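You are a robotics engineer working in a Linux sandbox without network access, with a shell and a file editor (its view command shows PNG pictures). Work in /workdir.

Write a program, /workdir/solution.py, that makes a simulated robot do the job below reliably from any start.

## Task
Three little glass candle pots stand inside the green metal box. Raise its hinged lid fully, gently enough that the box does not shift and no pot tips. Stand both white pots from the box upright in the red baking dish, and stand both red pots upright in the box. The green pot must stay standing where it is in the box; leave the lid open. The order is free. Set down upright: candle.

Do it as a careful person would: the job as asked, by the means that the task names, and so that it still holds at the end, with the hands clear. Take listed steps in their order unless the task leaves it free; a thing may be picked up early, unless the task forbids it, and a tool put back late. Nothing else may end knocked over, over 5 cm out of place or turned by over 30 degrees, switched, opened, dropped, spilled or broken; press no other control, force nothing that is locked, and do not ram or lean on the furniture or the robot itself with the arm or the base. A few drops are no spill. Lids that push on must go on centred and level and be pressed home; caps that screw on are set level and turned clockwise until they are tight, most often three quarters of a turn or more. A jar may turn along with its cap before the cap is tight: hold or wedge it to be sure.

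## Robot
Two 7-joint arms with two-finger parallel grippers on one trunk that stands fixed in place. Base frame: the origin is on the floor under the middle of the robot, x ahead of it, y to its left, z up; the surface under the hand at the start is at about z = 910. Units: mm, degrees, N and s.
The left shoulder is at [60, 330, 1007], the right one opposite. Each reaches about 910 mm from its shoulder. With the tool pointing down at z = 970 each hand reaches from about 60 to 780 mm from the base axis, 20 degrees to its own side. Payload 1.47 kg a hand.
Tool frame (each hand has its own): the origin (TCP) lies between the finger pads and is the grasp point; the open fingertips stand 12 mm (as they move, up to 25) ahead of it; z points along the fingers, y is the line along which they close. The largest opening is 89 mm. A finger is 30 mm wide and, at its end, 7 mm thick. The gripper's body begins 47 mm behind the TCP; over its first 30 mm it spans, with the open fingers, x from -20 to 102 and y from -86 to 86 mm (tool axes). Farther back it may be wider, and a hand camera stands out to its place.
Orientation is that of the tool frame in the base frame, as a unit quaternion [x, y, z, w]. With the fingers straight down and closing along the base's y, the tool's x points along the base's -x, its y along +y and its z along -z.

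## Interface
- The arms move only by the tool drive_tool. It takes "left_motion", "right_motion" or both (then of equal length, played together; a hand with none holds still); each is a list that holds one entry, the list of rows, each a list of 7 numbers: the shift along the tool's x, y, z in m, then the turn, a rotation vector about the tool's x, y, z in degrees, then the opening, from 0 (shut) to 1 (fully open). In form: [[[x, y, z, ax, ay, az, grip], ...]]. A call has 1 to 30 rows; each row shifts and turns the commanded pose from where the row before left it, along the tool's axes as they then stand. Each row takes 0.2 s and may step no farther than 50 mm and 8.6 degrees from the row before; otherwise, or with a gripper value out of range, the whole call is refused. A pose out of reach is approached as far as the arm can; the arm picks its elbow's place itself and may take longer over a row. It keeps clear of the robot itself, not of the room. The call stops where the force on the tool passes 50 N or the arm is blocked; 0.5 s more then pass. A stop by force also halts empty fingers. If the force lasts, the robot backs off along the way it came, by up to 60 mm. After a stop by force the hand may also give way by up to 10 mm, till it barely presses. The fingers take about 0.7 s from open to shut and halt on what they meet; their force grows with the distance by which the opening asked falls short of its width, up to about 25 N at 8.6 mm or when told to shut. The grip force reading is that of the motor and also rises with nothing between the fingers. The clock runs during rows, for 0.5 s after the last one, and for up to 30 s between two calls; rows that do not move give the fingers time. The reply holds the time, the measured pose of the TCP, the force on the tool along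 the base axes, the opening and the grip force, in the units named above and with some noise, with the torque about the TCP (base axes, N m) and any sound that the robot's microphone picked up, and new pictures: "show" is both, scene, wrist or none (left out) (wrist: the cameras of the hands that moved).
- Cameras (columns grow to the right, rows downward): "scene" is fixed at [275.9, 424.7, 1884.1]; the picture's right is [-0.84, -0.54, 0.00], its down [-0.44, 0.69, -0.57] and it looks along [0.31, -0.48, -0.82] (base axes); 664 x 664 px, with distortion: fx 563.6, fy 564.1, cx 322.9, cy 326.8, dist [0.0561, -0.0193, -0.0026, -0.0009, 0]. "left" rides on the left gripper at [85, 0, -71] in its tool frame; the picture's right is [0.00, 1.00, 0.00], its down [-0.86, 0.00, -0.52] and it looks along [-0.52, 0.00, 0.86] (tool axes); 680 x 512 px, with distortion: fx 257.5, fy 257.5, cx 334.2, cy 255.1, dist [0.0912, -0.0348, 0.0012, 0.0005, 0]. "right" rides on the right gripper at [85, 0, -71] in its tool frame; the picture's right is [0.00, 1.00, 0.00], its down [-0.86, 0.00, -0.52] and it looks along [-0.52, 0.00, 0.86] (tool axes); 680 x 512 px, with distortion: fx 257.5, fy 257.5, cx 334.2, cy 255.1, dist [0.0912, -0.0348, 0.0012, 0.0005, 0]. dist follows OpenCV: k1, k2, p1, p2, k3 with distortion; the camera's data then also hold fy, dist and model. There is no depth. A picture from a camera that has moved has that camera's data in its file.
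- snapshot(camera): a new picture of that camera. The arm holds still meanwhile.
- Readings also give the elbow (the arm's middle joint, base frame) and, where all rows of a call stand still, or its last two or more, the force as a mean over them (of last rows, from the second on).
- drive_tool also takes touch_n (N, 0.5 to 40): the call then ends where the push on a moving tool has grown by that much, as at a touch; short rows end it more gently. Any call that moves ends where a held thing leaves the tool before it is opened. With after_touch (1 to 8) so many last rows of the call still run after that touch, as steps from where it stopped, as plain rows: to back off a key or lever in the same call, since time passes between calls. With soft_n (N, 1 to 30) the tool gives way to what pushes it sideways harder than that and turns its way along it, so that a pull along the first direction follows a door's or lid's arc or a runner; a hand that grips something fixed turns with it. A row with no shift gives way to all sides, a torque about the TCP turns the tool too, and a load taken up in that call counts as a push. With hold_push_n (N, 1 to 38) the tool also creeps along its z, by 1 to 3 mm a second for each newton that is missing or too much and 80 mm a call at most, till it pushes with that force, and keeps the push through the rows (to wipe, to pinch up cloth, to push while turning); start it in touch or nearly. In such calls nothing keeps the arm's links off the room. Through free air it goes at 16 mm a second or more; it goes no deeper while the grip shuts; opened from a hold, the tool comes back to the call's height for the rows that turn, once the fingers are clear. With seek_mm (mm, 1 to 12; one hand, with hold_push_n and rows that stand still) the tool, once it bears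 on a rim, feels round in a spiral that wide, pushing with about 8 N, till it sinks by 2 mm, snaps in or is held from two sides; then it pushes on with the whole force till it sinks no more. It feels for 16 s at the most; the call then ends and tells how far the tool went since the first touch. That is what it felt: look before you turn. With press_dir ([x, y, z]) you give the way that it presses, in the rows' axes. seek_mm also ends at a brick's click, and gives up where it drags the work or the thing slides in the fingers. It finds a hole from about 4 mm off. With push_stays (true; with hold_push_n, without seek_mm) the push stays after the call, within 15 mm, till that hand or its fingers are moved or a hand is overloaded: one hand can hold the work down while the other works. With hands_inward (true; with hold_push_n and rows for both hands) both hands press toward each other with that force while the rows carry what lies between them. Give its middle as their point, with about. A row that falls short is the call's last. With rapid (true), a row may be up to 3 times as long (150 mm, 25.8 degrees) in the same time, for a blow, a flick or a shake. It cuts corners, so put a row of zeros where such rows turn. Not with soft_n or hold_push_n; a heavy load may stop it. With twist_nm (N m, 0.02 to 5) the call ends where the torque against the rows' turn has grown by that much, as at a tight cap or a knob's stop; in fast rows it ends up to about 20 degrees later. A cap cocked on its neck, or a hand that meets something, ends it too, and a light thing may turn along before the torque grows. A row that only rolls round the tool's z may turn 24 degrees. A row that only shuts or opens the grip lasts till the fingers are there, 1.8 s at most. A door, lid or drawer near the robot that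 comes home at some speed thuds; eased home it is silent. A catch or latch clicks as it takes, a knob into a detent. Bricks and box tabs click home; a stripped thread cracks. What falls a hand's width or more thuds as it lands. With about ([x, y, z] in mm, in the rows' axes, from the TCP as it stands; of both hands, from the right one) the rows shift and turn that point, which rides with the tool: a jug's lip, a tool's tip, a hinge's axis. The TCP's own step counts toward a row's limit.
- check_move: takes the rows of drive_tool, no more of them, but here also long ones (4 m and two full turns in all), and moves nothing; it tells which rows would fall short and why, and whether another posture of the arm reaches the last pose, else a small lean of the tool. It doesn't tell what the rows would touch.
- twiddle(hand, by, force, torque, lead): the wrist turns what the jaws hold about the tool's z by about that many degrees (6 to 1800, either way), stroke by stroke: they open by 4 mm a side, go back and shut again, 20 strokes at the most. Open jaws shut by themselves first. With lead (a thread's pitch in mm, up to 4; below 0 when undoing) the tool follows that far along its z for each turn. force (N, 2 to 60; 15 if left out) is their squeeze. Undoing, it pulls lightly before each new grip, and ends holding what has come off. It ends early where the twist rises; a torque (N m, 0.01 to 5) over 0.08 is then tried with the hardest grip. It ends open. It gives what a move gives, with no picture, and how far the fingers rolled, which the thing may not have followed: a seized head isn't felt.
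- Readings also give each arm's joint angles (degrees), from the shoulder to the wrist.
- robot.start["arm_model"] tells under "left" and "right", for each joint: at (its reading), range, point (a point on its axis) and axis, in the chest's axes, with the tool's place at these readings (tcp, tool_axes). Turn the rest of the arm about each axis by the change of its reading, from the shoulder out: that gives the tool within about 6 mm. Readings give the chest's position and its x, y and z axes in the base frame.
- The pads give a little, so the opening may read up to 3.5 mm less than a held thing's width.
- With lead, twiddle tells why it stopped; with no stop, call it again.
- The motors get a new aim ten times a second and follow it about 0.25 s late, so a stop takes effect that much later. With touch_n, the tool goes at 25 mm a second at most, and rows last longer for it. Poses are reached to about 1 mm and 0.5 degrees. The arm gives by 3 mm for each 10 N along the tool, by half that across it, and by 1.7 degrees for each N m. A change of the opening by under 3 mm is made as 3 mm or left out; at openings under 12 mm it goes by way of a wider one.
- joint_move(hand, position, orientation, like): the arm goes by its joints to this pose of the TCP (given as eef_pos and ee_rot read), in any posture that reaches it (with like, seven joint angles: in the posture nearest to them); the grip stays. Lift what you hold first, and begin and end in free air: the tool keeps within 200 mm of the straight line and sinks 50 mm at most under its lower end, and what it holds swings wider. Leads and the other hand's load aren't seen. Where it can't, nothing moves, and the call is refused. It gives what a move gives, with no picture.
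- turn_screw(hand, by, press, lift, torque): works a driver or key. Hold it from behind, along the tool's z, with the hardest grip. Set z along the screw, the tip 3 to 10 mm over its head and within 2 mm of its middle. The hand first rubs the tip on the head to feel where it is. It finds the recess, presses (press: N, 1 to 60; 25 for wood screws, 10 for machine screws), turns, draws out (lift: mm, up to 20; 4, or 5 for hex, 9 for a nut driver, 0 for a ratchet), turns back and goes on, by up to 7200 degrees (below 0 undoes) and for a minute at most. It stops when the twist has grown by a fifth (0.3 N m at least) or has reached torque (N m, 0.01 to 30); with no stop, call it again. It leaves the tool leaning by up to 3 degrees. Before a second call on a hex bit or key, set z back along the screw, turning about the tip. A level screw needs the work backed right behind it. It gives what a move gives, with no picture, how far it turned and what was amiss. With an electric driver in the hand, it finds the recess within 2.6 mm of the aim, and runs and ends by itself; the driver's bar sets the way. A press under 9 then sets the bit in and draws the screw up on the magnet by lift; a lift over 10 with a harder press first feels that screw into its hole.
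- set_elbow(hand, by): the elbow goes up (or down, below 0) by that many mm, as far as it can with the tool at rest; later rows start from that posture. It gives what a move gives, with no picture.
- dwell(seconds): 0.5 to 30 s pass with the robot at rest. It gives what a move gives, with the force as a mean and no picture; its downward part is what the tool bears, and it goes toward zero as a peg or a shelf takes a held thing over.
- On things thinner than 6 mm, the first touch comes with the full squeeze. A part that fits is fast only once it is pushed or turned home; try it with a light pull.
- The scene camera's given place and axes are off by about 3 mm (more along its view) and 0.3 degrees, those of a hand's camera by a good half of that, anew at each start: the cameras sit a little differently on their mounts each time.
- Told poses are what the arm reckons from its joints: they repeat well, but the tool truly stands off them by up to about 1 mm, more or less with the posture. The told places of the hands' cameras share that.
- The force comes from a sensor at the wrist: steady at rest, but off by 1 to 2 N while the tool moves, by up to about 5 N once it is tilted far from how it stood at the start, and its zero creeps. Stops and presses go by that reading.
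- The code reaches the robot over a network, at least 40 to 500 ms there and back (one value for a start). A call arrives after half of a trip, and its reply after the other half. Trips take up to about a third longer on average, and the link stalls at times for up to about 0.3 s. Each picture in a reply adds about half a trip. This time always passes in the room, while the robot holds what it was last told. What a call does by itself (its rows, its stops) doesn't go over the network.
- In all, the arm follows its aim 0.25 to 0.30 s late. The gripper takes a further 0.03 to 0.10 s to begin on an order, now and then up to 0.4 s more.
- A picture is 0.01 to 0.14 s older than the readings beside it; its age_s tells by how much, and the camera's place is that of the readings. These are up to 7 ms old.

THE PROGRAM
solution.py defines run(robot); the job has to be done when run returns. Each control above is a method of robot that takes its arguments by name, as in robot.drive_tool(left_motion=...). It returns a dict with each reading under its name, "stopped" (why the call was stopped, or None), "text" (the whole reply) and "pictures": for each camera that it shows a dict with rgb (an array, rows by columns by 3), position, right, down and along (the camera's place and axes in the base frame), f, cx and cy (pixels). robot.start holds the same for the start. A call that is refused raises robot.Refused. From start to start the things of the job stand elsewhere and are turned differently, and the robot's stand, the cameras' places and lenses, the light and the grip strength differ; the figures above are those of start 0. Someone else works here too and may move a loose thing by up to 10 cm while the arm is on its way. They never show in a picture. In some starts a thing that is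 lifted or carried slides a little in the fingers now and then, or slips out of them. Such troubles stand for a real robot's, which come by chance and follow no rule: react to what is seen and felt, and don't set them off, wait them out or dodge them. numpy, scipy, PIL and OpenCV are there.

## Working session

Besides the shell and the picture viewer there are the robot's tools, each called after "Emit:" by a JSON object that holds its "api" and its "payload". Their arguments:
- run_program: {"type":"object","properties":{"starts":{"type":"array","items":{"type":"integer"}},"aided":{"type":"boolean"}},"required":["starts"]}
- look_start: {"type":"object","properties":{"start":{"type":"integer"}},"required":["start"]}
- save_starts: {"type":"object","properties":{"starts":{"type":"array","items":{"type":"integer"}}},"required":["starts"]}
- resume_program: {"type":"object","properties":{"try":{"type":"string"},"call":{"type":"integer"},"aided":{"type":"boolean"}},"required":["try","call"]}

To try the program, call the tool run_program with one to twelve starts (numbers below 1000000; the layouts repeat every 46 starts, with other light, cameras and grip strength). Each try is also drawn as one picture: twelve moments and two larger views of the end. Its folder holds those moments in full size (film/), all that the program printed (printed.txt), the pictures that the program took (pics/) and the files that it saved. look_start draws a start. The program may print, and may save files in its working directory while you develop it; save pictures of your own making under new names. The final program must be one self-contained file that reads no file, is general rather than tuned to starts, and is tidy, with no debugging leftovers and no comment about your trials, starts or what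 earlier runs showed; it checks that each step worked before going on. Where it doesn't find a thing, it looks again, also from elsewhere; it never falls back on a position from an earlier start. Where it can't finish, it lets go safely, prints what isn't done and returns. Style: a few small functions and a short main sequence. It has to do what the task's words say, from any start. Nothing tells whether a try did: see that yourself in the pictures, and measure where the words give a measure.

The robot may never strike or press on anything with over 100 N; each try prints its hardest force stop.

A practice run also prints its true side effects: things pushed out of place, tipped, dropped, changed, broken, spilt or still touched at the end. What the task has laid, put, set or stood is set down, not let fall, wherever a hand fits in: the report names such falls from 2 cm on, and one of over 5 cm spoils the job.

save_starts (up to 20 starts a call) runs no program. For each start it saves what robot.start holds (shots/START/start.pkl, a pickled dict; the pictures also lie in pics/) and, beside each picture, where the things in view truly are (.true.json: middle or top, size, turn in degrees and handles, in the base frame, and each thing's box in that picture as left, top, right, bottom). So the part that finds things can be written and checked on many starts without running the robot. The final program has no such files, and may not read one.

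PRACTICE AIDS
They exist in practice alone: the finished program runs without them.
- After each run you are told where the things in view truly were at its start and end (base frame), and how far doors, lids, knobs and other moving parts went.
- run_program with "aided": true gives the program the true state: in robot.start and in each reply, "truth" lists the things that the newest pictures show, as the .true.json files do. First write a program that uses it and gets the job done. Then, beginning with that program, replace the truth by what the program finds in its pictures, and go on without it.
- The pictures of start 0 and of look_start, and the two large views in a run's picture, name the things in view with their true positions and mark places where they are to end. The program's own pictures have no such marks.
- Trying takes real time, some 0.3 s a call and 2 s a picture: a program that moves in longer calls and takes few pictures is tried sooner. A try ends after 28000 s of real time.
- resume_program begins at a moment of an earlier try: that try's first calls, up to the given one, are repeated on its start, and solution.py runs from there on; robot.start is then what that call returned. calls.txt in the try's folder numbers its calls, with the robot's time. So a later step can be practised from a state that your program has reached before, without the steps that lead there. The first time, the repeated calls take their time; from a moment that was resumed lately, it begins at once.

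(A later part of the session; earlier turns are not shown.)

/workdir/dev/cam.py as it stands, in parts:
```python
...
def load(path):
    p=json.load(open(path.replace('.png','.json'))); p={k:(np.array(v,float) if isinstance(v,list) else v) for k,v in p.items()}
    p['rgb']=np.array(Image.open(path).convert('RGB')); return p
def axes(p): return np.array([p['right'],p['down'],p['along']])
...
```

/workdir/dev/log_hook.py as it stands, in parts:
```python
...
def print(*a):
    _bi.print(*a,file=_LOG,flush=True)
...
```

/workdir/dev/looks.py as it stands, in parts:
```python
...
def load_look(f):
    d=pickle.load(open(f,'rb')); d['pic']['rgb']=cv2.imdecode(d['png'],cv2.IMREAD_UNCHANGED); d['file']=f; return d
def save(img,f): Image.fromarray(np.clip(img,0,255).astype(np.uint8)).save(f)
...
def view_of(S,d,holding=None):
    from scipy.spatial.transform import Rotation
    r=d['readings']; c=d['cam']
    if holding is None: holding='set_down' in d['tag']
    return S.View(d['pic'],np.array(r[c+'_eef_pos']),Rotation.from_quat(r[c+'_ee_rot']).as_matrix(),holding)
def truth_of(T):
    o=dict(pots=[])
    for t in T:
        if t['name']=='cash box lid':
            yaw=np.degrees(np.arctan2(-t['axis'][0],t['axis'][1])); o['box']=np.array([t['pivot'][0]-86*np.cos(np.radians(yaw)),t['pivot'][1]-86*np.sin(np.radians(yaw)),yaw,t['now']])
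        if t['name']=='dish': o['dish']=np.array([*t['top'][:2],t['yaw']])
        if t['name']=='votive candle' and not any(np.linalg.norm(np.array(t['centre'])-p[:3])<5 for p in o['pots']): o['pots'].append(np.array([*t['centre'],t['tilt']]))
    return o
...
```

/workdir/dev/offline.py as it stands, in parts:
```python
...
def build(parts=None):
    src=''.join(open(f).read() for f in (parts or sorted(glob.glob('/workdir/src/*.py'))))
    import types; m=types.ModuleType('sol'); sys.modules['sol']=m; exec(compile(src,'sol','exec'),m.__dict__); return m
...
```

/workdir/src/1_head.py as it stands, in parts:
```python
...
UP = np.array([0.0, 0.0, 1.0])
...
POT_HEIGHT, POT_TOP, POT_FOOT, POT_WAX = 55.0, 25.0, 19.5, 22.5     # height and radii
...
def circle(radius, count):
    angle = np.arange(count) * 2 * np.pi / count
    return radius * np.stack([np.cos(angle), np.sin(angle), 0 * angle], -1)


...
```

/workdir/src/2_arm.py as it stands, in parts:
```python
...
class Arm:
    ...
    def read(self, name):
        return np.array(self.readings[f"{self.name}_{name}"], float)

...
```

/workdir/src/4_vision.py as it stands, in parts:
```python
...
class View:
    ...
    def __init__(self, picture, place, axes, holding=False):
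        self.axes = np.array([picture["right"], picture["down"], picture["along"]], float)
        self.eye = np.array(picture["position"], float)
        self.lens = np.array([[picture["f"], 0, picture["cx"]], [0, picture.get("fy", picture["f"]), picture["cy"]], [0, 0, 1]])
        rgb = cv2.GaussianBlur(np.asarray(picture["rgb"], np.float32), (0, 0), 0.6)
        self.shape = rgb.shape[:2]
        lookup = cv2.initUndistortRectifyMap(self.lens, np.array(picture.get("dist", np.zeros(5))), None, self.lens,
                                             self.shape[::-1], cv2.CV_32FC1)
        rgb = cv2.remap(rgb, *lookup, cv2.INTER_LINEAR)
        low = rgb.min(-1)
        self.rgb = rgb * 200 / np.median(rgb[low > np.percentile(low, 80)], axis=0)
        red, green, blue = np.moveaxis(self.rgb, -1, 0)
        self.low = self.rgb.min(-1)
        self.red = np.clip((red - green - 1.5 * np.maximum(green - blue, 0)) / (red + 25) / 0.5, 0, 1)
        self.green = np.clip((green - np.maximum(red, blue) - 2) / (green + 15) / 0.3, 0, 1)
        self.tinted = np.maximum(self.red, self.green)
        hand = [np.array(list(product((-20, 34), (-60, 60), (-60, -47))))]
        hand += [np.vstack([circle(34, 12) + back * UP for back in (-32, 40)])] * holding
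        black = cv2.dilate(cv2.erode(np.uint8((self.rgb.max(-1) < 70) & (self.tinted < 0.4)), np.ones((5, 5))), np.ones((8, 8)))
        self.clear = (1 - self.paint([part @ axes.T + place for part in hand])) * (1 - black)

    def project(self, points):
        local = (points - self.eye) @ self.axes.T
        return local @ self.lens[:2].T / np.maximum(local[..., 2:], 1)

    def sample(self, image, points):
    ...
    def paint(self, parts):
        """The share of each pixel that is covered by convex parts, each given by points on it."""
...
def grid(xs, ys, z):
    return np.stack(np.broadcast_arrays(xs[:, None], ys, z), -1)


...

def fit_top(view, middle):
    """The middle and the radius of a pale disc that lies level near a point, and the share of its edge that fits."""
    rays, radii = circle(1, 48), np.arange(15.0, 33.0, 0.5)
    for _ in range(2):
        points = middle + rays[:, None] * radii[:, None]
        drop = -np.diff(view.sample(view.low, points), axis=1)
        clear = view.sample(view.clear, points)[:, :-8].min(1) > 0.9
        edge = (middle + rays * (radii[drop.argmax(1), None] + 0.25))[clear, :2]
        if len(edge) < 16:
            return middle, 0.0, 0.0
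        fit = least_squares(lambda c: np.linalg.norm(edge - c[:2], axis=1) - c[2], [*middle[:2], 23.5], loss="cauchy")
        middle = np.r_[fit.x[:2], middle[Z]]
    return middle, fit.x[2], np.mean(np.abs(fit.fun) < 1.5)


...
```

```bash
cd /workdir; for f in dev/aid_hook.py dev/log_hook.py dev/looks.py dev/lm.py dev/p1.py dev/offline.py dev/sum.py dev/t4.py lay.py; do echo "#### $f"; cat $f; done; python lay.py | head -50; ls runs | tail -30
```

```text
#### dev/aid_hook.py


# ======== true state in place of perception
def _snap(arm, cam=None):
    r = arm.robot.snapshot(camera=cam or arm.name)
    return r['truth'], View(r['pictures'][cam or arm.name])
_DONE=set(); LID_ONLY=True
def _pots(T, views, world):
    out=[]
    for t in T:
        if t['name']!='votive candle': continue
        foot=np.array([*t['centre'][:2], t['foot_top_z'][0]],float)
        if any(np.linalg.norm(foot-p.foot)<10 for p in out): continue
        if t['tilt']>10: print('TILTED',t); raise SystemExit
        ring=foot+np.vstack([circle(24,16)+53*UP,circle(22,16)+25*UP])
        red=max(np.nansum(v.sample(((v.rgb[...,0]>1.7*v.rgb[...,1])&(v.rgb[...,0]>50)).astype(np.float32),v.project(ring))) for v in views)
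        col='white' if world.place_of(foot)=='dish' else 'green' if np.linalg.norm(to_frame(world.box,foot)[:2])<15 else 'red' if red>5 else 'white'
        out.append(Pot(col,foot))
    return out
def _frames(T, world):
    for t in T:
        if t['name']=='cash box lid':
            yaw=np.degrees(np.arctan2(-t['axis'][0],t['axis'][1]))
            world.box=np.r_[(np.array(t['pivot'])-turn_about(UP,yaw)@[86,0,0])[:2],yaw]; world.lid=105. if t['now']>100 else 0.
        if t['name']=='dish': world.dish=np.array([*t['top'][:2],t['yaw']])
    return world
def survey(arms):
    looks=[_snap(a) for a in arms]; T=sum([l[0] for l in looks],[]); views=[l[1] for l in looks]
    w=_frames(T,World(None,0,None,[],find_wall(views)))
    w.pots=[p for p in _pots(T,views,w) if w.lid or w.place_of(p.foot)!='box']
    if w.lid:
        for y in (-75,75):
            if not any(np.linalg.norm((from_frame(w.box,[0,y,0])-p.foot)[:2])<30 for p in w.pots): _DONE.add(y)
    if w.lid and LID_ONLY: print('LIDDONE',w.box); raise SystemExit
    return w
def look_at_box(arm, world):
    arm.move(arm.pose,rest=2)
    _frames(_snap(arm)[0],world)
def check_box(arm, world):
    old=world.box; _frames(_snap(arm)[0],world)
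    if np.abs(old-world.box).max()>4: raise Setback('box moved')
def look_at_pot(arm, pot, pose):
    T,v=_snap(arm)
    F=[np.array([*t['centre'][:2], t['foot_top_z'][0]],float) for t in T if t['name']=='votive candle']
    return min(F+[np.zeros(3)],key=lambda f:np.linalg.norm(f-pot.foot))
def look_at_place(arm, world, place, pose):
    T,v=_snap(arm); a=world.dish if place=='dish' else world.box; _frames(T,world); b=world.dish if place=='dish' else world.box
    print('HELD',[(np.array(t['centre'])-arm.read('eef_pos'),t['tilt']) for t in T if t['name']=='votive candle' and np.linalg.norm(np.array(t['centre'])-arm.read('eef_pos'))<55])
    return from_frame(b,to_frame(a,pose[:3]))-pose[:3]
#### dev/log_hook.py


# ======== development logging
import pickle as _pk, re as _re, time as _time
np.set_printoptions(precision=1, suppress=True, linewidth=200)
import builtins as _bi
_LOG=open('log.txt','w')
def print(*a):
    _bi.print(*a,file=_LOG,flush=True)
class _Logged:
    def __init__(s, robot):
        s._r = robot; s.start = robot.start; s.Refused = robot.Refused; s.n = 0; s.truth = robot.start.get('truth'); s.last = dict(robot.start); s.k=0
    def __getattr__(s, name):
        f = getattr(s._r, name)
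        def call(**kw):
            import sys
            r = f(**kw); s.k+=1
            s.last.update(r); s.truth = r.get('truth', s.truth)
            fr = sys._getframe(1); names=[]
            while fr and fr.f_code.co_name not in ('run',): names.append(fr.f_code.co_name); fr=fr.f_back
            tag='/'.join(n for n in names[::-1] if n not in ('drive','move','<listcomp>','<genexpr>'))
            if name in ('drive_tool','joint_move'):
                h = kw.get('hand') or ('left' if 'left_motion' in kw else 'right')
                extra = {k: v for k, v in r.items() if not _re.match(r'(left|right)(_| joints allow)|chest|truth|pictures|text|time|stopped', k)}
                lid = [(t['now'], t['pivot'][:2]) for t in (s.truth or []) if t['name']=='cash box lid'] if 'lid' in tag else ''
                print(f"#{s.k} {r['time']:.0f}s {tag} {h[0]} {np.array(r[h+'_eef_pos'])} F{r[h+'_ft_force']} g{r[h+'_finger_gap']}/{r[h+'_gripper_force']:.0f} q{np.array(r[h+'_joint angles']).round().astype(int)}", (r['stopped'] or '')[:70], extra or '', lid, f"R{r['right_eef_pos']} F{r['right_ft_force']}" if 'left_motion' in kw and 'right_motion' in kw else '')
            for c, p in (r.get('pictures') or {}).items():
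                s.n += 1
                _pk.dump(dict(cam=c, pic={k:v for k,v in p.items() if k!='rgb'}, png=cv2.imencode('.png',p['rgb'])[1], truth=r.get('truth'), tag=tag, call=s.k,
                              readings={k: v for k, v in s.last.items() if k not in ('pictures','truth','text','arm_model')}), open(f'look{s.n:03d}.pkl', 'wb'))
            return r
        return call
_run = run
_next = next_step
def next_step(arms, world):
    t=_time.process_time()
    print('WORLD box', world.box, 'lid', world.lid, 'dish', world.dish, 'wall', world.wall, [(p.colour, p.foot.round(1).tolist(), '' if p.upright else p.axis.round(2)) for p in world.pots])
    step, a = _next(arms, world)
    if a: print('STEP', step.__name__, a[0].name, *[f'{x.colour}{x.foot.round()}' if isinstance(x, Pot) else x[2][3:5].round() if isinstance(x,np.ndarray) else x[-1][:3].round() if isinstance(x,list) else (x[0] if len(x[1])>1 else x[1][0][:2]) if isinstance(x,tuple) and isinstance(x[0],str) else x for x in a[2:]], f'{_time.process_time()-t:.0f}s')
    return step, a
def run(robot):
    try: _run(_Logged(robot))
    except SystemExit: pass
    except Exception:
        import traceback; print(traceback.format_exc()); _bi.print('CRASH')
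    print('END')
#### dev/looks.py
import pickle,cv2,glob,numpy as np
from PIL import Image
def load_look(f):
    d=pickle.load(open(f,'rb')); d['pic']['rgb']=cv2.imdecode(d['png'],cv2.IMREAD_UNCHANGED); d['file']=f; return d
def save(img,f): Image.fromarray(np.clip(img,0,255).astype(np.uint8)).save(f)
def rect(view,x0,x1,y0,y1,z,res):
    x=np.arange(x1,x0,-res); y=np.arange(y1,y0,-res)
    g=np.stack(np.broadcast_arrays(x[:,None],y,z),-1).astype(float)
    return cv2.remap(view.rgb,view.project(g).astype(np.float32),None,cv2.INTER_LINEAR)
def view_of(S,d,holding=None):
    from scipy.spatial.transform import Rotation
    r=d['readings']; c=d['cam']
    if holding is None: holding='set_down' in d['tag']
    return S.View(d['pic'],np.array(r[c+'_eef_pos']),Rotation.from_quat(r[c+'_ee_rot']).as_matrix(),holding)
def truth_of(T):
    o=dict(pots=[])
    for t in T:
        if t['name']=='cash box lid':
            yaw=np.degrees(np.arctan2(-t['axis'][0],t['axis'][1])); o['box']=np.array([t['pivot'][0]-86*np.cos(np.radians(yaw)),t['pivot'][1]-86*np.sin(np.radians(yaw)),yaw,t['now']])
        if t['name']=='dish': o['dish']=np.array([*t['top'][:2],t['yaw']])
        if t['name']=='votive candle' and not any(np.linalg.norm(np.array(t['centre'])-p[:3])<5 for p in o['pots']): o['pots'].append(np.array([*t['centre'],t['tilt']]))
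    return o
def surveys(pattern):
    for d in sorted(glob.glob(f'/workdir/runs/{pattern}')):
        L=[load_look(f) for f in sorted(glob.glob(d+'/look*.pkl'))]
        for a,b in zip(L,L[1:]):
            if 'survey' in a['tag'] and 'survey' in b['tag'] and a['cam']=='left' and b['cam']=='right': yield a,b
#### dev/lm.py
"""montage of looks: lm.py out cols scale file..."""
import sys; sys.path.insert(0,'dev')
from looks import *
out,cols,sc=sys.argv[1],int(sys.argv[2]),float(sys.argv[3]); ims=[]
for f in sys.argv[4:]:
    d=load_look(f); im=cv2.resize(d['pic']['rgb'],(int(680*sc),int(512*sc)),interpolation=cv2.INTER_AREA).copy()
    cv2.putText(im,f.split('/')[-2][4:]+' '+f[-7:-4]+' '+d['tag'].split('/')[-2][:14] if '/' in d['tag'] else f,(3,12),0,0.4,(255,255,0),1); ims.append(im)
ims+= [ims[0]*0]*(-len(ims)%cols)
save(np.vstack([np.hstack(ims[i:i+cols]) for i in range(0,len(ims),cols)]),out)
#### dev/p1.py
import sys; sys.path.insert(0,'dev')
from offline import *; from looks import *
S=build(); np.set_printoptions(precision=1,suppress=True,linewidth=200)
last=None
for pat in sys.argv[1:]:
  for a,b in surveys(pat):
    T=truth_of(a['truth']+b['truth']); key=(a['file'].split('/')[-2],T['box'][3]>50,len(T['pots']))
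    if key==last: continue
    last=key; t0=time.time(); V=[view_of(S,a),view_of(S,b)]
    bx,q=S.find_box(V); d,qd=S.find_dish(V); e=d-T['dish']; e[2]=(e[2]+90)%180-90
    print(a['file'][14:-4],'wall',S.find_wall(V),'box',bx-T['box'],f'{q:.2f}','dish',e,f'{qd:.2f}',f'{time.time()-t0:.1f}s')
    for v in V:
        o=''
        for s,f,m,r in S.find_tops(v,np.arange(300,1000,2.),np.arange(-520,560,2.)):
            p=min(T['pots'],key=lambda p:np.linalg.norm(p[:2]-m[:2])); o+=f' | {s:.2f} {f:.2f} r{r:.1f} '+(f'{m[:2]-p[:2]}' if np.linalg.norm(p[:2]-m[:2])<12 else f'FALSE{m[:2]}')
        print('    ',len(T['pots']),o)
#### dev/offline.py
import sys,json,pickle,time,glob,numpy as np
ns={}
def build(parts=None):
    src=''.join(open(f).read() for f in (parts or sorted(glob.glob('/workdir/src/*.py'))))
    import types; m=types.ModuleType('sol'); sys.modules['sol']=m; exec(compile(src,'sol','exec'),m.__dict__); return m
class FakeRobot:
    def __init__(s,n): s.start=pickle.load(open(f'/workdir/shots/{n}/start.pkl','rb'))
def truth(n):
    th={}
    for c in ['scene','left','right']:
        for t in json.load(open(f'/workdir/shots/{n}/pics/000_{c}.true.json'))['things']:
            th[(t['name'],tuple(t.get('centre',t.get('top'))))]=t
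    return list(th.values())
def world_of(S,n):
    T=truth(n); lid=[t for t in T if t['name']=='cash box lid'][0]; d=[t for t in T if t['name']=='dish'][0]
    pots=[S.Pot('red',np.array([*t['centre'][:2],910.])) for t in T if t['name']=='votive candle']
    w=S.World(np.array([lid['pivot'][0]-86,lid['pivot'][1],0.]),0.,np.array([*d['top'][:2],d['yaw']]),pots)
    w.wall=WALLS[n]
    return w
def arms_of(S,n):
    r=FakeRobot(n); rd=dict(r.start); arms=[S.Arm(r,h,rd) for h in ('left','right')]
    arms[0].other,arms[1].other=arms[1],arms[0]
    for a in arms:
        rd[a.name+'_joint angles']=a.post_joints(); rd[a.name+'_eef_pos']=a.post[:3]; a.pose=a.post.copy()
    return arms

import os
WALLS=json.load(open('/workdir/dev/walls.json')) if os.path.exists('/workdir/dev/walls.json') else None
#### dev/sum.py
import sys,glob,re
for d in sorted(glob.glob(f'/workdir/runs/{int(sys.argv[1]):03d}_*'),key=lambda d:int(d.split('start')[-1])):
    if len(sys.argv)>2 and d.split('start')[-1] not in sys.argv[2:]: continue
    print('==',d.split('/')[-1])
    for l in open(d+'/log.txt'):
        l=l.rstrip()
        if l.startswith('#'):
            if 'heard' in l or ('stopped' in l and 'set_down' not in l): print('   ',re.sub(r'q\[.*?\]|: the force on the tool.*?mu','',l)[:170])
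        elif l.startswith('WORLD'): w=l
        elif l.startswith('STEP'): print(re.sub(r'np\.float64|array|\s(?=\s)','',l)[:150], re.search(r'box \[[^\]]*\]',w).group(0))
        elif l.startswith('HELD'): pass
        elif l.strip(): print(l[:130])
#### dev/t4.py
import sys; sys.path.insert(0,'dev')
from offline import *
from dataclasses import replace
S=build(); np.set_printoptions(precision=0,suppress=True,linewidth=200)
for n in map(int,sys.argv[1:]):
    try: w=world_of(S,n)
    except IndexError: print(n,'no dish'); continue
    t0=time.time(); arms=arms_of(S,n); w.wall=max(w.wall,868,w.box[0]+220)
    o=f'{n} box {w.box} wall {w.wall} '
    for ww in (w,replace(w,pots=[])):
        c,p=S.plan_lid(arms,ww); o+=' | '+f'{p[0].name[0]} c{c:.1f} {p[2:]}'
    print(o,f'{time.time()-t0:.0f}s',flush=True)
#### lay.py
import json,pickle,glob,numpy as np
for s in range(40):
    st=pickle.load(open(f'shots/{s}/start.pkl','rb'))
    th={}
    for c in ['scene','left','right']:
        for t in json.load(open(f'shots/{s}/pics/000_{c}.true.json'))['things']:
            th[(t['name'],tuple(t.get('centre',t.get('top'))))]=t
    o=f'{s:2d} '
    for (n,c),t in sorted(th.items()):
        if n=='cash box lid': o+=f"lid {[int(v) for v in c]} yaw {np.degrees(np.arctan2(-t['axis'][0],t['axis'][1])):.0f} {t['shut_open']} "
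        elif n=='baking dish': o+=f"dish {[int(v) for v in c]} {t['yaw']:.0f} "
        elif n=='dish': pass
        else: o+=f"{n[:3]} {[int(v) for v in c]} "
    print(o, 'cam',st['pictures']['scene']['position'].round())
 0 dish [509, -330, 939] -171 lid [630, 0, 986] yaw -0 [0.0, 105.0] vot [725, 281, 937] vot [861, 195, 937]  cam [ 276.  425. 1884.]
 1 lid [648, -123, 986] yaw -0 [0.0, 105.0] vot [549, 292, 937] vot [889, 230, 937]  cam [ 309. -811. 1660.]
 2 dish [542, -316, 939] 157 cas [604, 0, 936] lid [602, 0, 986] yaw -0 [0.0, 105.0] vot [588, 374, 937] vot [787, 146, 937]  cam [ 283. -741. 1693.]
 3 dish [500, -284, 939] 0 cas [550, -14, 936] lid [548, -14, 986] yaw -0 [0.0, 105.0] vot [425, 192, 937] vot [768, 331, 937]  cam [ 191.  681. 1756.]
 4 lid [698, 0, 986] yaw -0 [0.0, 105.0] vot [533, 338, 937] vot [912, 210, 937]  cam [ 324. -588. 1848.]
 5 dish [506, -363, 939] 2 cas [550, -133, 936] lid [548, -133, 986] yaw -0 [0.0, 105.0] vot [373, 181, 937] vot [751, 289, 937]  cam [ 490. -702. 1898.]
 6 cas [613, -50, 936] lid [611, -50, 986] yaw -0 [0.0, 105.0] vot [624, 327, 937] vot [719, 325, 937]  cam [ 573. -661. 1906.]
 7 dish [407, -212, 939] 175 cas [585, 50, 936] lid [583, 50, 986] yaw -0 [0.0, 105.0] vot [391, 222, 937] vot [747, 438, 937]  cam [  -38. -1218.  2171.]
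 8 lid [583, -50, 986] yaw -0 [0.0, 105.0] vot [690, 183, 937] vot [693, 286, 937]  cam [   88. -1343.  2214.]
 9 dish [550, -332, 939] 0 cas [600, -62, 936] lid [598, -62, 986] yaw -0 [0.0, 105.0] vot [476, 280, 937] vot [711, 230, 937]  cam [ 186.  590. 1697.]
10 dish [530, -285, 939] -176 cas [546, 0, 936] lid [544, 0, 986] yaw -0 [0.0, 105.0] vot [460, 339, 937] vot [625, 378, 937]  cam [ 708. -663. 1724.]
11 lid [648, 53, 986] yaw -0 [0.0, 105.0] vot [423, 274, 937] vot [783, 157, 937]  cam [ 452. -626. 1872.]
12 cas [600, -46, 936] lid [598, -46, 986] yaw -0 [0.0, 105.0] vot [439, 384, 937] vot [801, 125, 937]  cam [ 735. -580. 1856.]
13 cas [600, 18, 936] lid [598, 18, 986] yaw -0 [0.0, 105.0] vot [386, 294, 937] vot [656, 310, 937]  cam [ 347.  675. 1780.]
14 lid [746, 50, 986] yaw -0 [0.0, 105.0] vot [602, 125, 937] vot [809, 392, 937]  cam [ 400. -617. 1827.]
15 dish [472, -198, 939] 176 lid [598, 80, 986] yaw -0 [0.0, 105.0] vot [664, 260, 937] vot [787, 268, 937]  cam [ 102. -539. 1732.]
16 dish [591, -161, 939] 39 lid [648, 167, 986] yaw -0 [0.0, 105.0] vot [440, 382, 937] vot [535, 387, 937]  cam [ 664. -402. 1866.]
17 dish [444, -242, 939] -85 lid [653, 0, 986] yaw -0 [0.0, 105.0] vot [454, 300, 937] vot [507, 145, 937]  cam [ 723. -721. 2132.]
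18 dish [544, -229, 939] -50 cas [550, 178, 936] lid [548, 178, 986] yaw -0 [0.0, 105.0] vot [658, 414, 937] vot [777, 384, 937]  cam [-425. 1065. 2149.]
19 cas [550, 51, 936] lid [548, 51, 986] yaw -0 [0.0, 105.0] vot [359, 164, 937] vot [807, 320, 937]  cam [  84. -778. 1785.]
20 dish [510, -86, 939] 86 lid [700, 50, 986] yaw -0 [0.0, 105.0] vot [703, 267, 937] vot [757, 433, 937]  cam [ 430. -819. 1775.]
21 dish [473, -246, 939] 3 cas [509, 0, 936] lid [507, 0, 986] yaw -0 [0.0, 105.0] vot [449, 196, 937] vot [655, 317, 937]  cam [ 746. -566. 1784.]
22 dish [565, -325, 939] 167 lid [598, -72, 986] yaw -0 [0.0, 105.0] vot [545, 371, 937] vot [688, 268, 937]  cam [ 243. -776. 1607.]
23 dish [485, -270, 939] 0 cas [535, 0, 936] lid [533, 0, 986] yaw -0 [0.0, 105.0] vot [489, 232, 937] vot [642, 170, 937]  cam [ 189.  629. 2105.]
24 dish [473, -286, 939] 165 cas [566, 0, 936] lid [564, 0, 986] yaw -0 [0.0, 105.0] vot [414, 12, 937] vot [778, 161, 937]  cam [ 349.  599. 1736.]
25 dish [555, -335, 939] 6 lid [648, -74, 986] yaw -0 [0.0, 105.0] vot [468, 384, 937] vot [494, 74, 937]  cam [ 442. -607. 1859.]
26 dish [569, -288, 939] -55 cas [600, 35, 936] lid [598, 35, 986] yaw -0 [0.0, 105.0] vot [378, 234, 937] vot [774, 236, 937]  cam [ 355.  651. 1783.]
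27 dish [537, -179, 939] 162 cas [550, 152, 936] lid [548, 152, 986] yaw -0 [0.0, 105.0] vot [335, 415, 937] vot [557, 396, 937]  cam [ 114.  961. 1994.]
28 dish [585, -316, 939] -28 cas [600, 8, 936] lid [598, 8, 986] yaw -0 [0.0, 105.0] vot [411, 175, 937] vot [773, 324, 937]  cam [ 334.  689. 1807.]
29 dish [482, -261, 939] 0 cas [550, -18, 936] lid [548, -18, 986] yaw -0 [0.0, 105.0] vot [580, 417, 937] vot [636, 338, 937]  cam [ 289. -490. 1868.]
30 dish [492, -370, 939] 115 cas [550, -32, 936] lid [548, -32, 986] yaw -0 [0.0, 105.0] vot [336, 202, 937] vot [699, 106, 937]  cam [  113. -1079.  1960.]
31 cas [600, -47, 936] lid [598, -47, 986] yaw -0 [0.0, 105.0] vot [390, 57, 937] vot [573, 224, 937]  cam [ 727. -597. 1757.]
32 lid [598, -30, 986] yaw -0 [0.0, 105.0] vot [538, 427, 937] vot [828, 334, 937]  cam [ 352. -457. 1923.]
33 cas [600, 20, 936] lid [598, 20, 986] yaw -0 [0.0, 105.0] vot [438, 248, 937] vot [513, 232, 937]  cam [ 328.  517. 1791.]
34 dish [487, -240, 939] 176 cas [559, 0, 936] lid [557, 0, 986] yaw -0 [0.0, 105.0] vot [638, 207, 937] vot [741, 331, 937]  cam [ 726. -796. 2099.]
35 lid [648, -74, 986] yaw -0 [0.0, 105.0] vot [429, 220, 937] vot [911, 193, 937]  cam [ 641. -706. 1878.]
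36 lid [631, -50, 986] yaw -0 [0.0, 105.0] vot [420, 112, 937] vot [599, 277, 937]  cam [  303. -1043.  1978.]
37 dish [479, -141, 939] -36 lid [598, 160, 986] yaw -0 [0.0, 105.0] vot [510, 336, 937] vot [659, 383, 937]  cam [ 543. -494. 1840.]
38 dish [471, -326, 939] 14 cas [600, 72, 936] lid [598, 72, 986] yaw -0 [0.0, 105.0] vot [455, 118, 937] vot [740, 270, 937]  cam [ 201.  631. 1733.]
39 lid [624, -50, 986] yaw -0 [0.0, 105.0] vot [556, 337, 937] vot [789, 246, 937]  cam [  356. -1052.  1951.]
016_start2
017_start2
018_start10
018_start2
018_start5
018_start7
019_start2
019_start3
019_start5
019_start6
019_start7
019_start8
020_start2
021_start2
021_start5
021_start7
021_start8
022_start2
023_start7
024_start18
024_start20
024_start5
025_start14
025_start18
025_start20
025_start5
026_start18
026_start20
026_start21
026_start5
```

```bash
cd /workdir; cat > dev/ls.py <<'E'
import sys; sys.path.insert(0,'dev')
from looks import *
for d in sys.argv[1:]:
    print(d,' '.join(f"{f[-7:-4]}{x['cam'][0]}:{x['tag'].split('/')[-2][:12] if '/' in x['tag'] else x['tag']}" for f in sorted(glob.glob(f'runs/{d}/look*.pkl')) for x in [pickle.load(open(f,'rb'))]))
E
python dev/ls.py 025_start18 025_start14 020_start2
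```

```text
025_start18 001l:survey 002r:survey 003r:look_at_box 004r:check_box 005l:check_box 006l:survey 007r:survey 008r:look_at_box 009r:check_box 010l:check_box 011l:survey 012r:survey 013l:look_at_pot 014l:look_at_pot 015l:look_at_pot 016l:look_at_plac 017l:look_at_plac 018l:look_at_plac 019l:survey 020r:survey 021r:look_at_pot 022r:look_at_pot 023r:look_at_pot 024r:look_at_plac 025r:look_at_plac 026r:look_at_plac 027l:survey 028r:survey 029l:look_at_pot 030l:look_at_pot 031l:look_at_pot 032l:look_at_plac 033l:look_at_plac 034l:look_at_plac 035l:survey 036r:survey 037l:look_at_pot 038l:look_at_pot 039l:look_at_pot 040l:look_at_plac 041l:look_at_plac 042l:look_at_plac 043l:survey 044r:survey
025_start14 001l:survey 002r:survey 003l:look_at_pot 004l:look_at_pot 005l:look_at_pot 006l:look_at_plac 007l:look_at_plac 008l:look_at_plac 009l:survey 010r:survey 011l:look_at_box 012l:check_box 013r:check_box 014l:survey 015r:survey 016l:look_at_pot 017l:look_at_pot 018l:look_at_pot 019l:survey 020r:survey 021l:look_at_pot 022l:look_at_pot 023l:look_at_pot 024l:look_at_plac 025l:look_at_plac 026l:look_at_plac 027l:survey 028r:survey 029l:look_at_pot 030l:look_at_pot 031l:look_at_pot 032l:look_at_plac 033l:look_at_plac 034l:look_at_plac 035l:survey 036r:survey 037l:look_at_pot 038l:look_at_pot 039l:look_at_pot 040l:look_at_plac 041l:look_at_plac 042l:look_at_plac 043l:survey 044r:survey 045l:look_at_pot 046l:look_at_pot 047l:look_at_pot 048l:look_at_plac 049l:look_at_plac 050l:look_at_plac 051l:survey 052r:survey 053l:look_at_pot 054l:look_at_pot 055l:look_at_pot 056l:survey 057r:survey
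020_start2 001l:survey 002r:survey 003l:look_at_pot 004l:look_at_plac 005l:survey 006r:survey 007l:look_at_box 008l:check_box 009l:survey 010r:survey 011l:look_at_box 012l:check_box 013l:survey 014r:survey 015r:look_at_pot 016r:look_at_plac 017l:survey 018r:survey 019r:look_at_pot 020r:look_at_plac 021l:survey 022r:survey 023l:look_at_pot 024l:look_at_plac 025l:survey 026r:survey 027l:look_at_pot 028l:survey 029r:survey 030l:look_at_pot 031l:look_at_plac 032l:survey 033r:survey
```

```bash
cd /workdir; python dev/lm.py pics/m1.png 4 0.6 runs/025_start18/look0{11,12,13,14,15,16,17,18,29,30,31,32,33,34,43,44}.pkl; python dev/lm.py pics/m2.png 2 1 runs/025_start14/look0{18,19,56,57}.pkl
```

```text
(no output)
```

View /workdir/pics/m1.png

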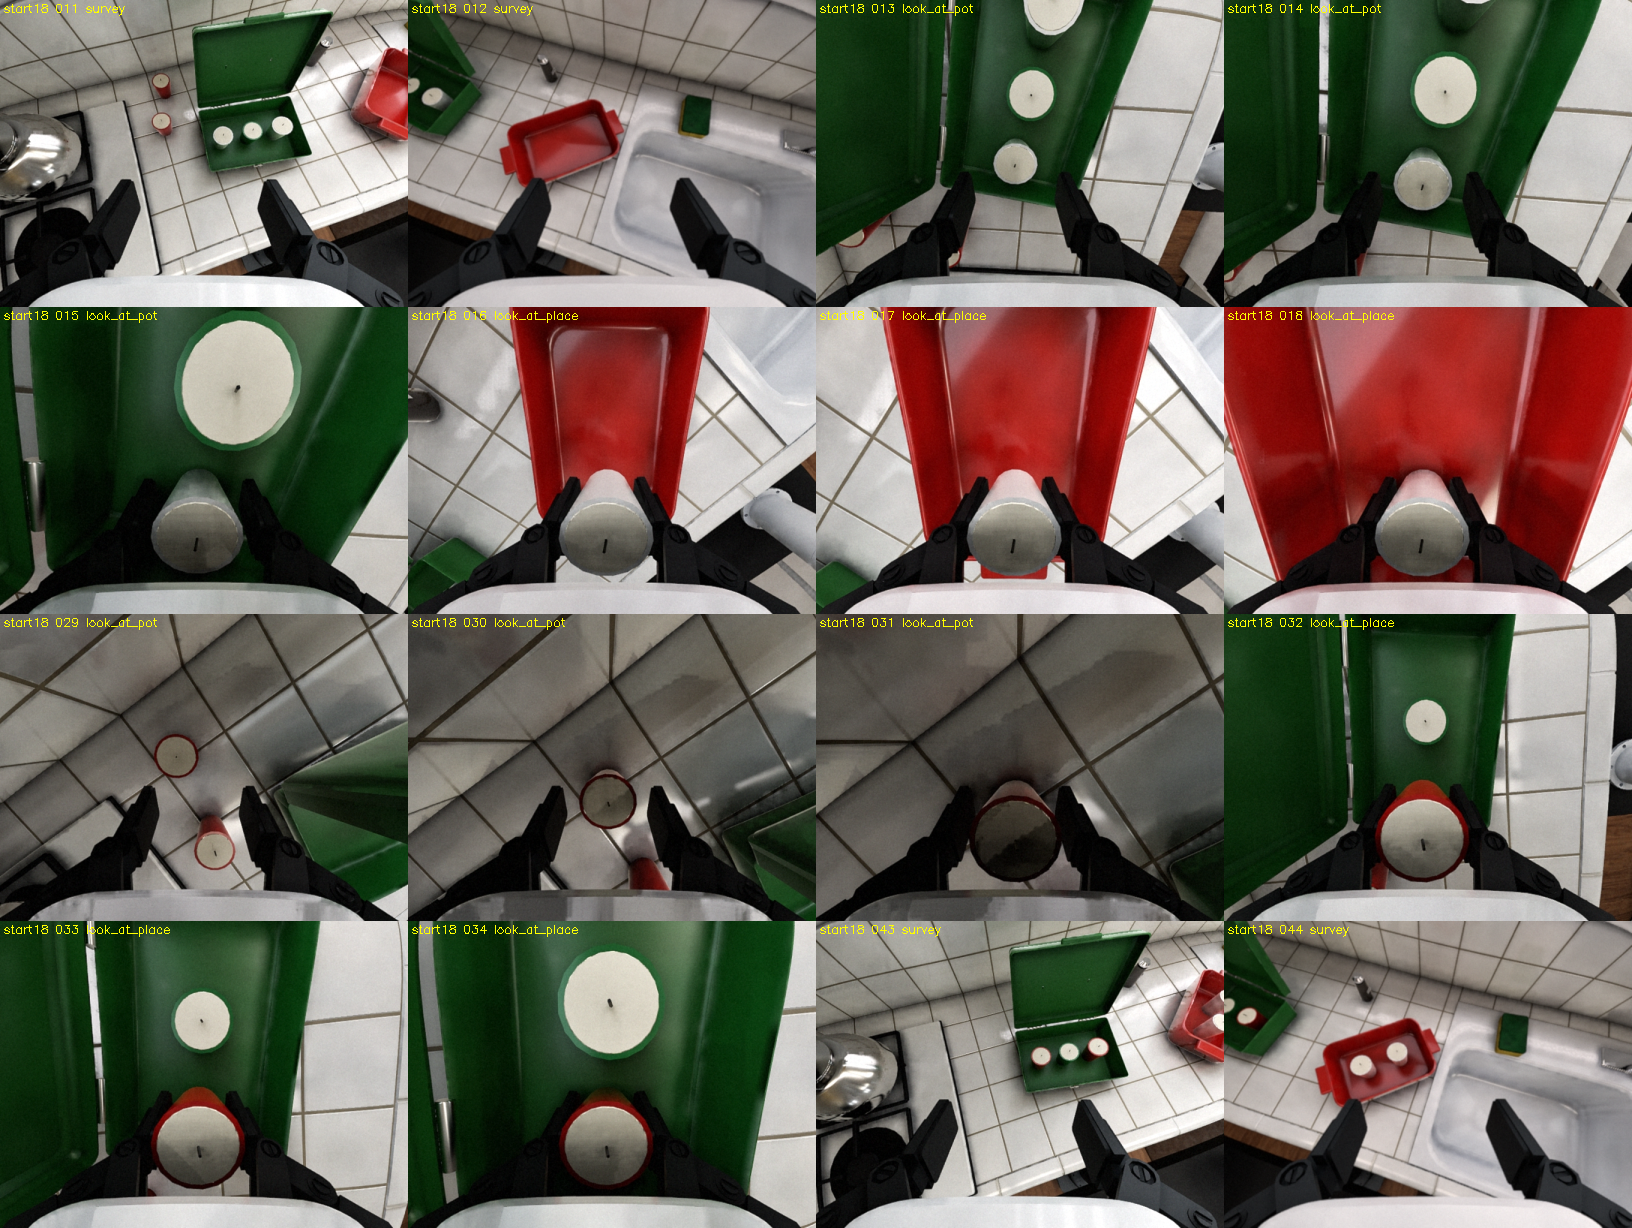

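View /workdir/pics/m2.png

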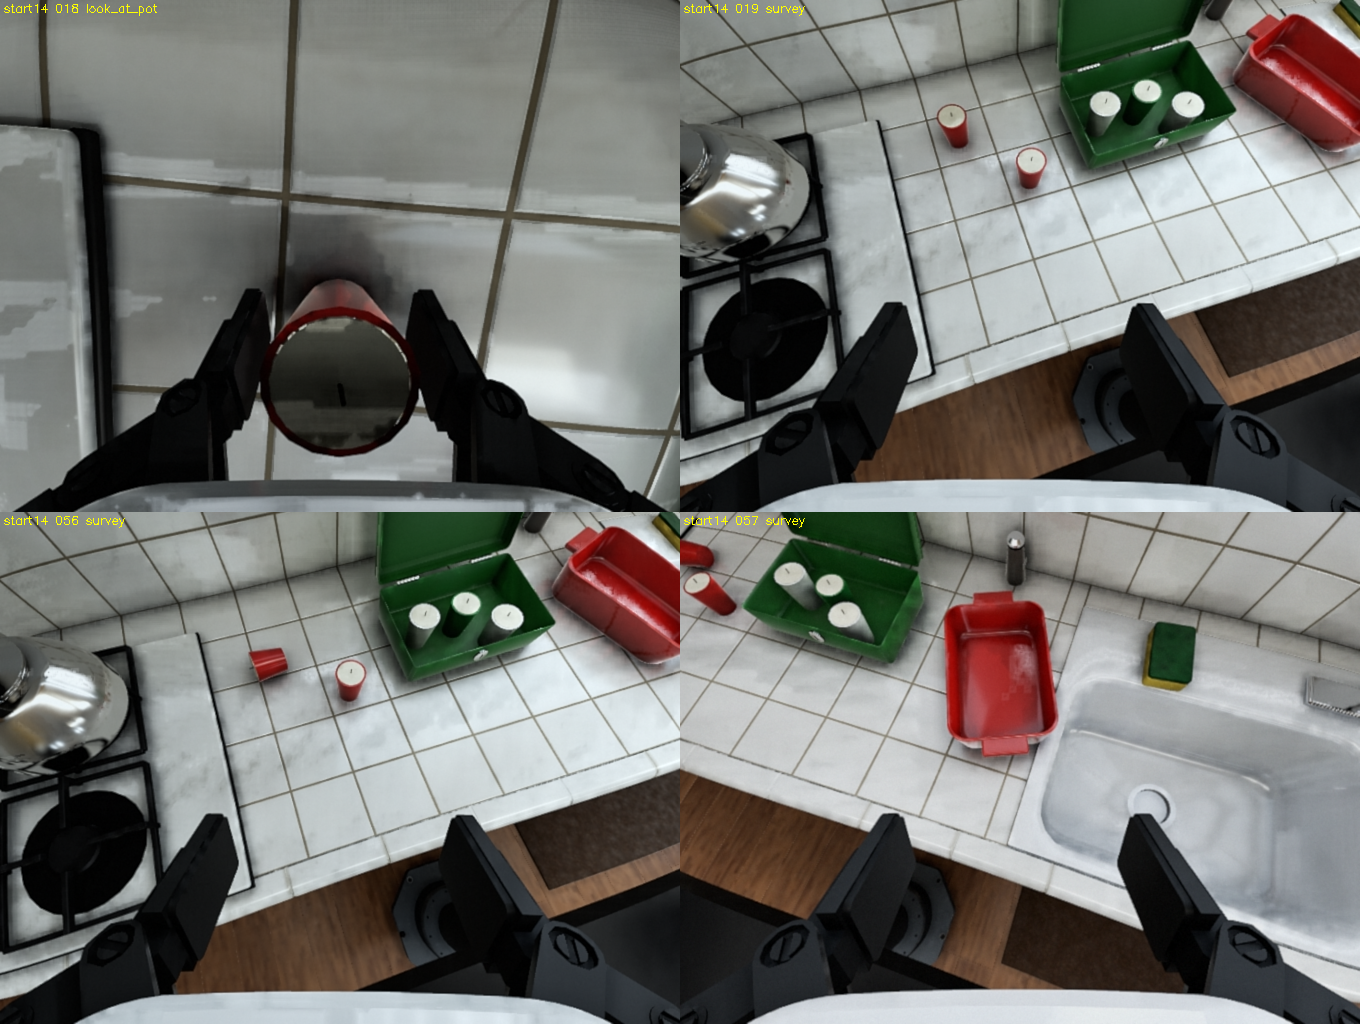

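```bash
cd /workdir; cp src/4_vision.py dev/4_vision_old.txt; python - <<'E'
s=open('src/4_vision.py').read()
i=s.index('def fit_top(')
s=s[:i]+'''def pot_mantle(view, feet, axes):
    """For arrays of pots: points on the mantle as a function of the height and of the angle from the camera's side,
    the angle up to which the camera sees the mantle, and the camera's height along the axis."""
    level = np.sum((view.eye - feet) * axes, -1, keepdims=True)
    front = view.eye - feet - level * axes
    away = np.linalg.norm(front, axis=-1, keepdims=True)
    front, side = front / away, np.cross(axes, front / away)

    def radius(height):
        return POT_FOOT + (POT_TOP - POT_FOOT) * height / POT_HEIGHT

    def points(height, angle, inset=0.0):
        height, angle = (part[..., None] for part in np.broadcast_arrays(height, angle))
        return (feet[:, None] + height * axes[:, None]
                + (radius(height) - inset) * (np.cos(angle) * front[:, None] + np.sin(angle) * side[:, None]))

    return points, np.arccos(np.clip(radius(level) / away, -1, 1)), level


def outline_match(view, feet, axes):
    """How well a view's edges follow the outlines of pots, for arrays of them: about 1 at best, 0 by chance."""
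    points, seen, level = pot_mantle(view, feet, axes)
    arc, heights = np.linspace(-1, 1, 25), np.linspace(0, POT_HEIGHT, 7)
    lines = [(1.0, points(POT_HEIGHT, arc * np.where(level > POT_HEIGHT, np.pi, seen), 1.0)),
             (0.4, points(0.0, arc[::2] * np.where(level < 0, np.pi, seen)))]
    lines += [(0.6 * (np.sin(seen) > 0.05), points(heights, sign * seen)) for sign in (-1, 1)]
    match, length = 0, 0
    for weight, line in lines:
        pixels = np.float32(view.project(line))
        piece = np.diff(pixels, axis=1) @ np.complex64([1, 1j]) + 1e-6
        edge = cv2.remap(view.edges, (pixels[:, 1:] + pixels[:, :-1]) / 2, None, cv2.INTER_LINEAR)
        along = -(edge[..., :2] @ np.complex64([1, -1j]) * piece ** 2).real / np.abs(piece)
        match, length = match + (weight * along).sum(1), length + (weight * np.abs(piece) * (0.4 + 0.6 * edge[..., 2])).sum(1)
    return match / length
'''
s=s.replace('''        self.clear = (1 - self.paint([part @ axes.T + place for part in hand])) * (1 - black)
''','''        self.clear = (1 - self.paint([part @ axes.T + place for part in hand])) * (1 - black)
        down, across = np.gradient(cv2.GaussianBlur(np.log(self.rgb + 15), (0, 0), 0.8), axis=(0, 1))
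        slope = (across + 1j * down) ** 2
        slope = slope.sum(-1) / (np.abs(slope).sum(-1) + 0.02 ** 2)
        self.edges = np.float32(np.dstack([slope.real, slope.imag, 1 + 0 * low]))
''')
open('src/4_vision.py','w').write(s)
E
cat > dev/p2.py <<'E'
import sys; sys.path.insert(0,'dev')
from offline import *; from looks import *
S=build(); np.set_printoptions(precision=1,suppress=True,linewidth=200)
for pat in sys.argv[1:]:
  for f in sorted(glob.glob(f'runs/{pat}/look*.pkl')):
    d=load_look(f)
    if 'look_at_pot' not in d['tag']: continue
    v=view_of(S,d); tcp=np.array(d['readings'][d['cam']+'_eef_pos']); T=truth_of(d['truth'])
    if not T['pots']: continue
    p=min(T['pots'],key=lambda p:np.linalg.norm(p[:2]-tcp[:2])); foot=p[:3]-[0,0,27]; foot[2]=910 if foot[2]<912 else 914
    g=S.grid(np.arange(-14,14.1,.5),np.arange(-14,14.1,.5),0.).reshape(-1,3)
    m=S.outline_match(v,foot+g,np.tile(S.UP,(len(g),1))); i=m.argmax()
    print(f[5:-4],f'h{tcp[2]-foot[2]-35:.0f}',g[i,:2],f'{m[i]:.2f} far {m[np.linalg.norm(g-g[i],axis=1)>8].max():.2f}')
E
OMP_NUM_THREADS=1 python dev/p2.py 025_start18 025_start20 025_start5 025_start14 | awk '{printf "%s%s", substr($0,5), (NR%3?"   |  ":"\n")}'
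```

```text
start18/look013 h96 [2.  0.5] 0.94 far 0.39   |  start18/look014 h50 [2.  0.5] 0.77 far 0.38   |  start18/look015 h0 [2.5 2. ] 0.74 far 0.38
start18/look021 h97 [1. 2.] 0.90 far 0.43   |  start18/look022 h50 [-1.5  1. ] 0.75 far 0.44   |  start18/look023 h-0 [1.5 2. ] 0.59 far 0.39
start18/look029 h96 [0. 1.] 0.93 far 0.52   |  start18/look030 h50 [1. 2.] 0.91 far 0.50   |  start18/look031 h0 [0.  1.5] 0.80 far 0.43
start18/look037 h94 [1.  2.5] 0.89 far 0.34   |  start18/look038 h50 [0.  1.5] 0.86 far 0.32   |  start18/look039 h0 [-1.  1.] 0.79 far 0.47
start20/look046 h94 [2.  1.5] 0.96 far 0.34   |  start20/look047 h50 [2. 1.] 0.92 far 0.36   |  start20/look048 h-0 [2.  0.5] 0.67 far 0.45
start14/look003 h95 [-2.  1.] 0.92 far 0.57   |  start14/look004 h49 [-1.5  0. ] 0.91 far 0.42   |  start14/look005 h1 [-3.5 -0.5] 0.89 far 0.39
start14/look016 h96 [-1.5 -2.5] 0.98 far 0.52   |  start14/look017 h49 [-1. -3.] 0.94 far 0.52   |  start14/look018 h0 [-2.5 -2. ] 0.85 far 0.53
start14/look021 h96 [-0.5 -3.5] 0.96 far 0.54   |  start14/look022 h50 [-0.5 -0.5] 0.94 far 0.50   |  start14/look023 h-1 [-2.5 -1.5] 0.86 far 0.52
start14/look029 h94 [-2.5  0. ] 0.94 far 0.57   |  start14/look030 h50 [-1.5 -3.5] 0.93 far 0.44   |  start14/look031 h-1 [-2.5 -2. ] 0.86 far 0.45
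start14/look037 h95 [-3.5 -0.5] 0.96 far 0.56   |  start14/look038 h50 [-1. -2.] 0.93 far 0.47   |  start14/look039 h-0 [-3. -2.] 0.93 far 0.44
start14/look045 h94 [-2.5 -0.5] 0.94 far 0.59   |  start14/look046 h50 [-1.5 -3.5] 0.93 far 0.52   |  start14/look047 h-0 [-2.5 -1.5] 0.92 far 0.44
start14/look053 h94 [-4.  0.] 0.94 far 0.58   |  start14/look054 h50 [-1.5 -2.5] 0.92 far 0.48   |  start14/look055 h-1 [-3. -1.] 0.93 far 0.46
```

```bash
cd /workdir; cat > dev/p3.py <<'E'
import sys; sys.path.insert(0,'dev')
from offline import *; from looks import *
S=build(); ims=[]
for f in sys.argv[1:]:
    d=load_look(f); v=view_of(S,d); tcp=np.array(d['readings'][d['cam']+'_eef_pos']); T=truth_of(d['truth'])
    p=min(T['pots'],key=lambda p:np.linalg.norm(p[:2]-tcp[:2])); foot=p[:3]-[0,0,27]; foot[2]=910 if foot[2]<912 else 914
    pts,seen,level=S.pot_mantle(v,foot[None],S.UP[None]); arc=np.linspace(-1,1,40)
    c=v.project(foot+45*S.UP); r=np.linalg.norm(v.project(foot+45*S.UP+v.axes[0]*42)-c); k=200/r
    M=np.array([[k,0,200-k*c[0]],[0,k,200-k*c[1]]]); im=cv2.warpAffine(np.clip(v.rgb/np.percentile(v.rgb,95),0,1)**.6*255,M,(400,400),flags=cv2.INTER_CUBIC)
    for line in (pts(55.,arc*np.pi+0*seen),pts(55.,arc*np.pi+0*seen,2.5),pts(0.,arc*seen),pts(np.linspace(0,55,12),seen),pts(np.linspace(0,55,12),-seen)):
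        for q in v.project(line[0]): cv2.circle(im,tuple(int(x) for x in (q-c)*k+200),1,(0,255,255),-1)
    ims.append(im)
ims+=[ims[0]*0]*(-len(ims)%4)
save(np.vstack([np.hstack(ims[i:i+4]) for i in range(0,len(ims),4)]),'pics/m1.png')
E
OMP_NUM_THREADS=1 python dev/p3.py runs/025_start18/look0{13,14,15,23,29,31}.pkl runs/025_start14/look0{16,18}.pkl
```

```text
(no output)
```

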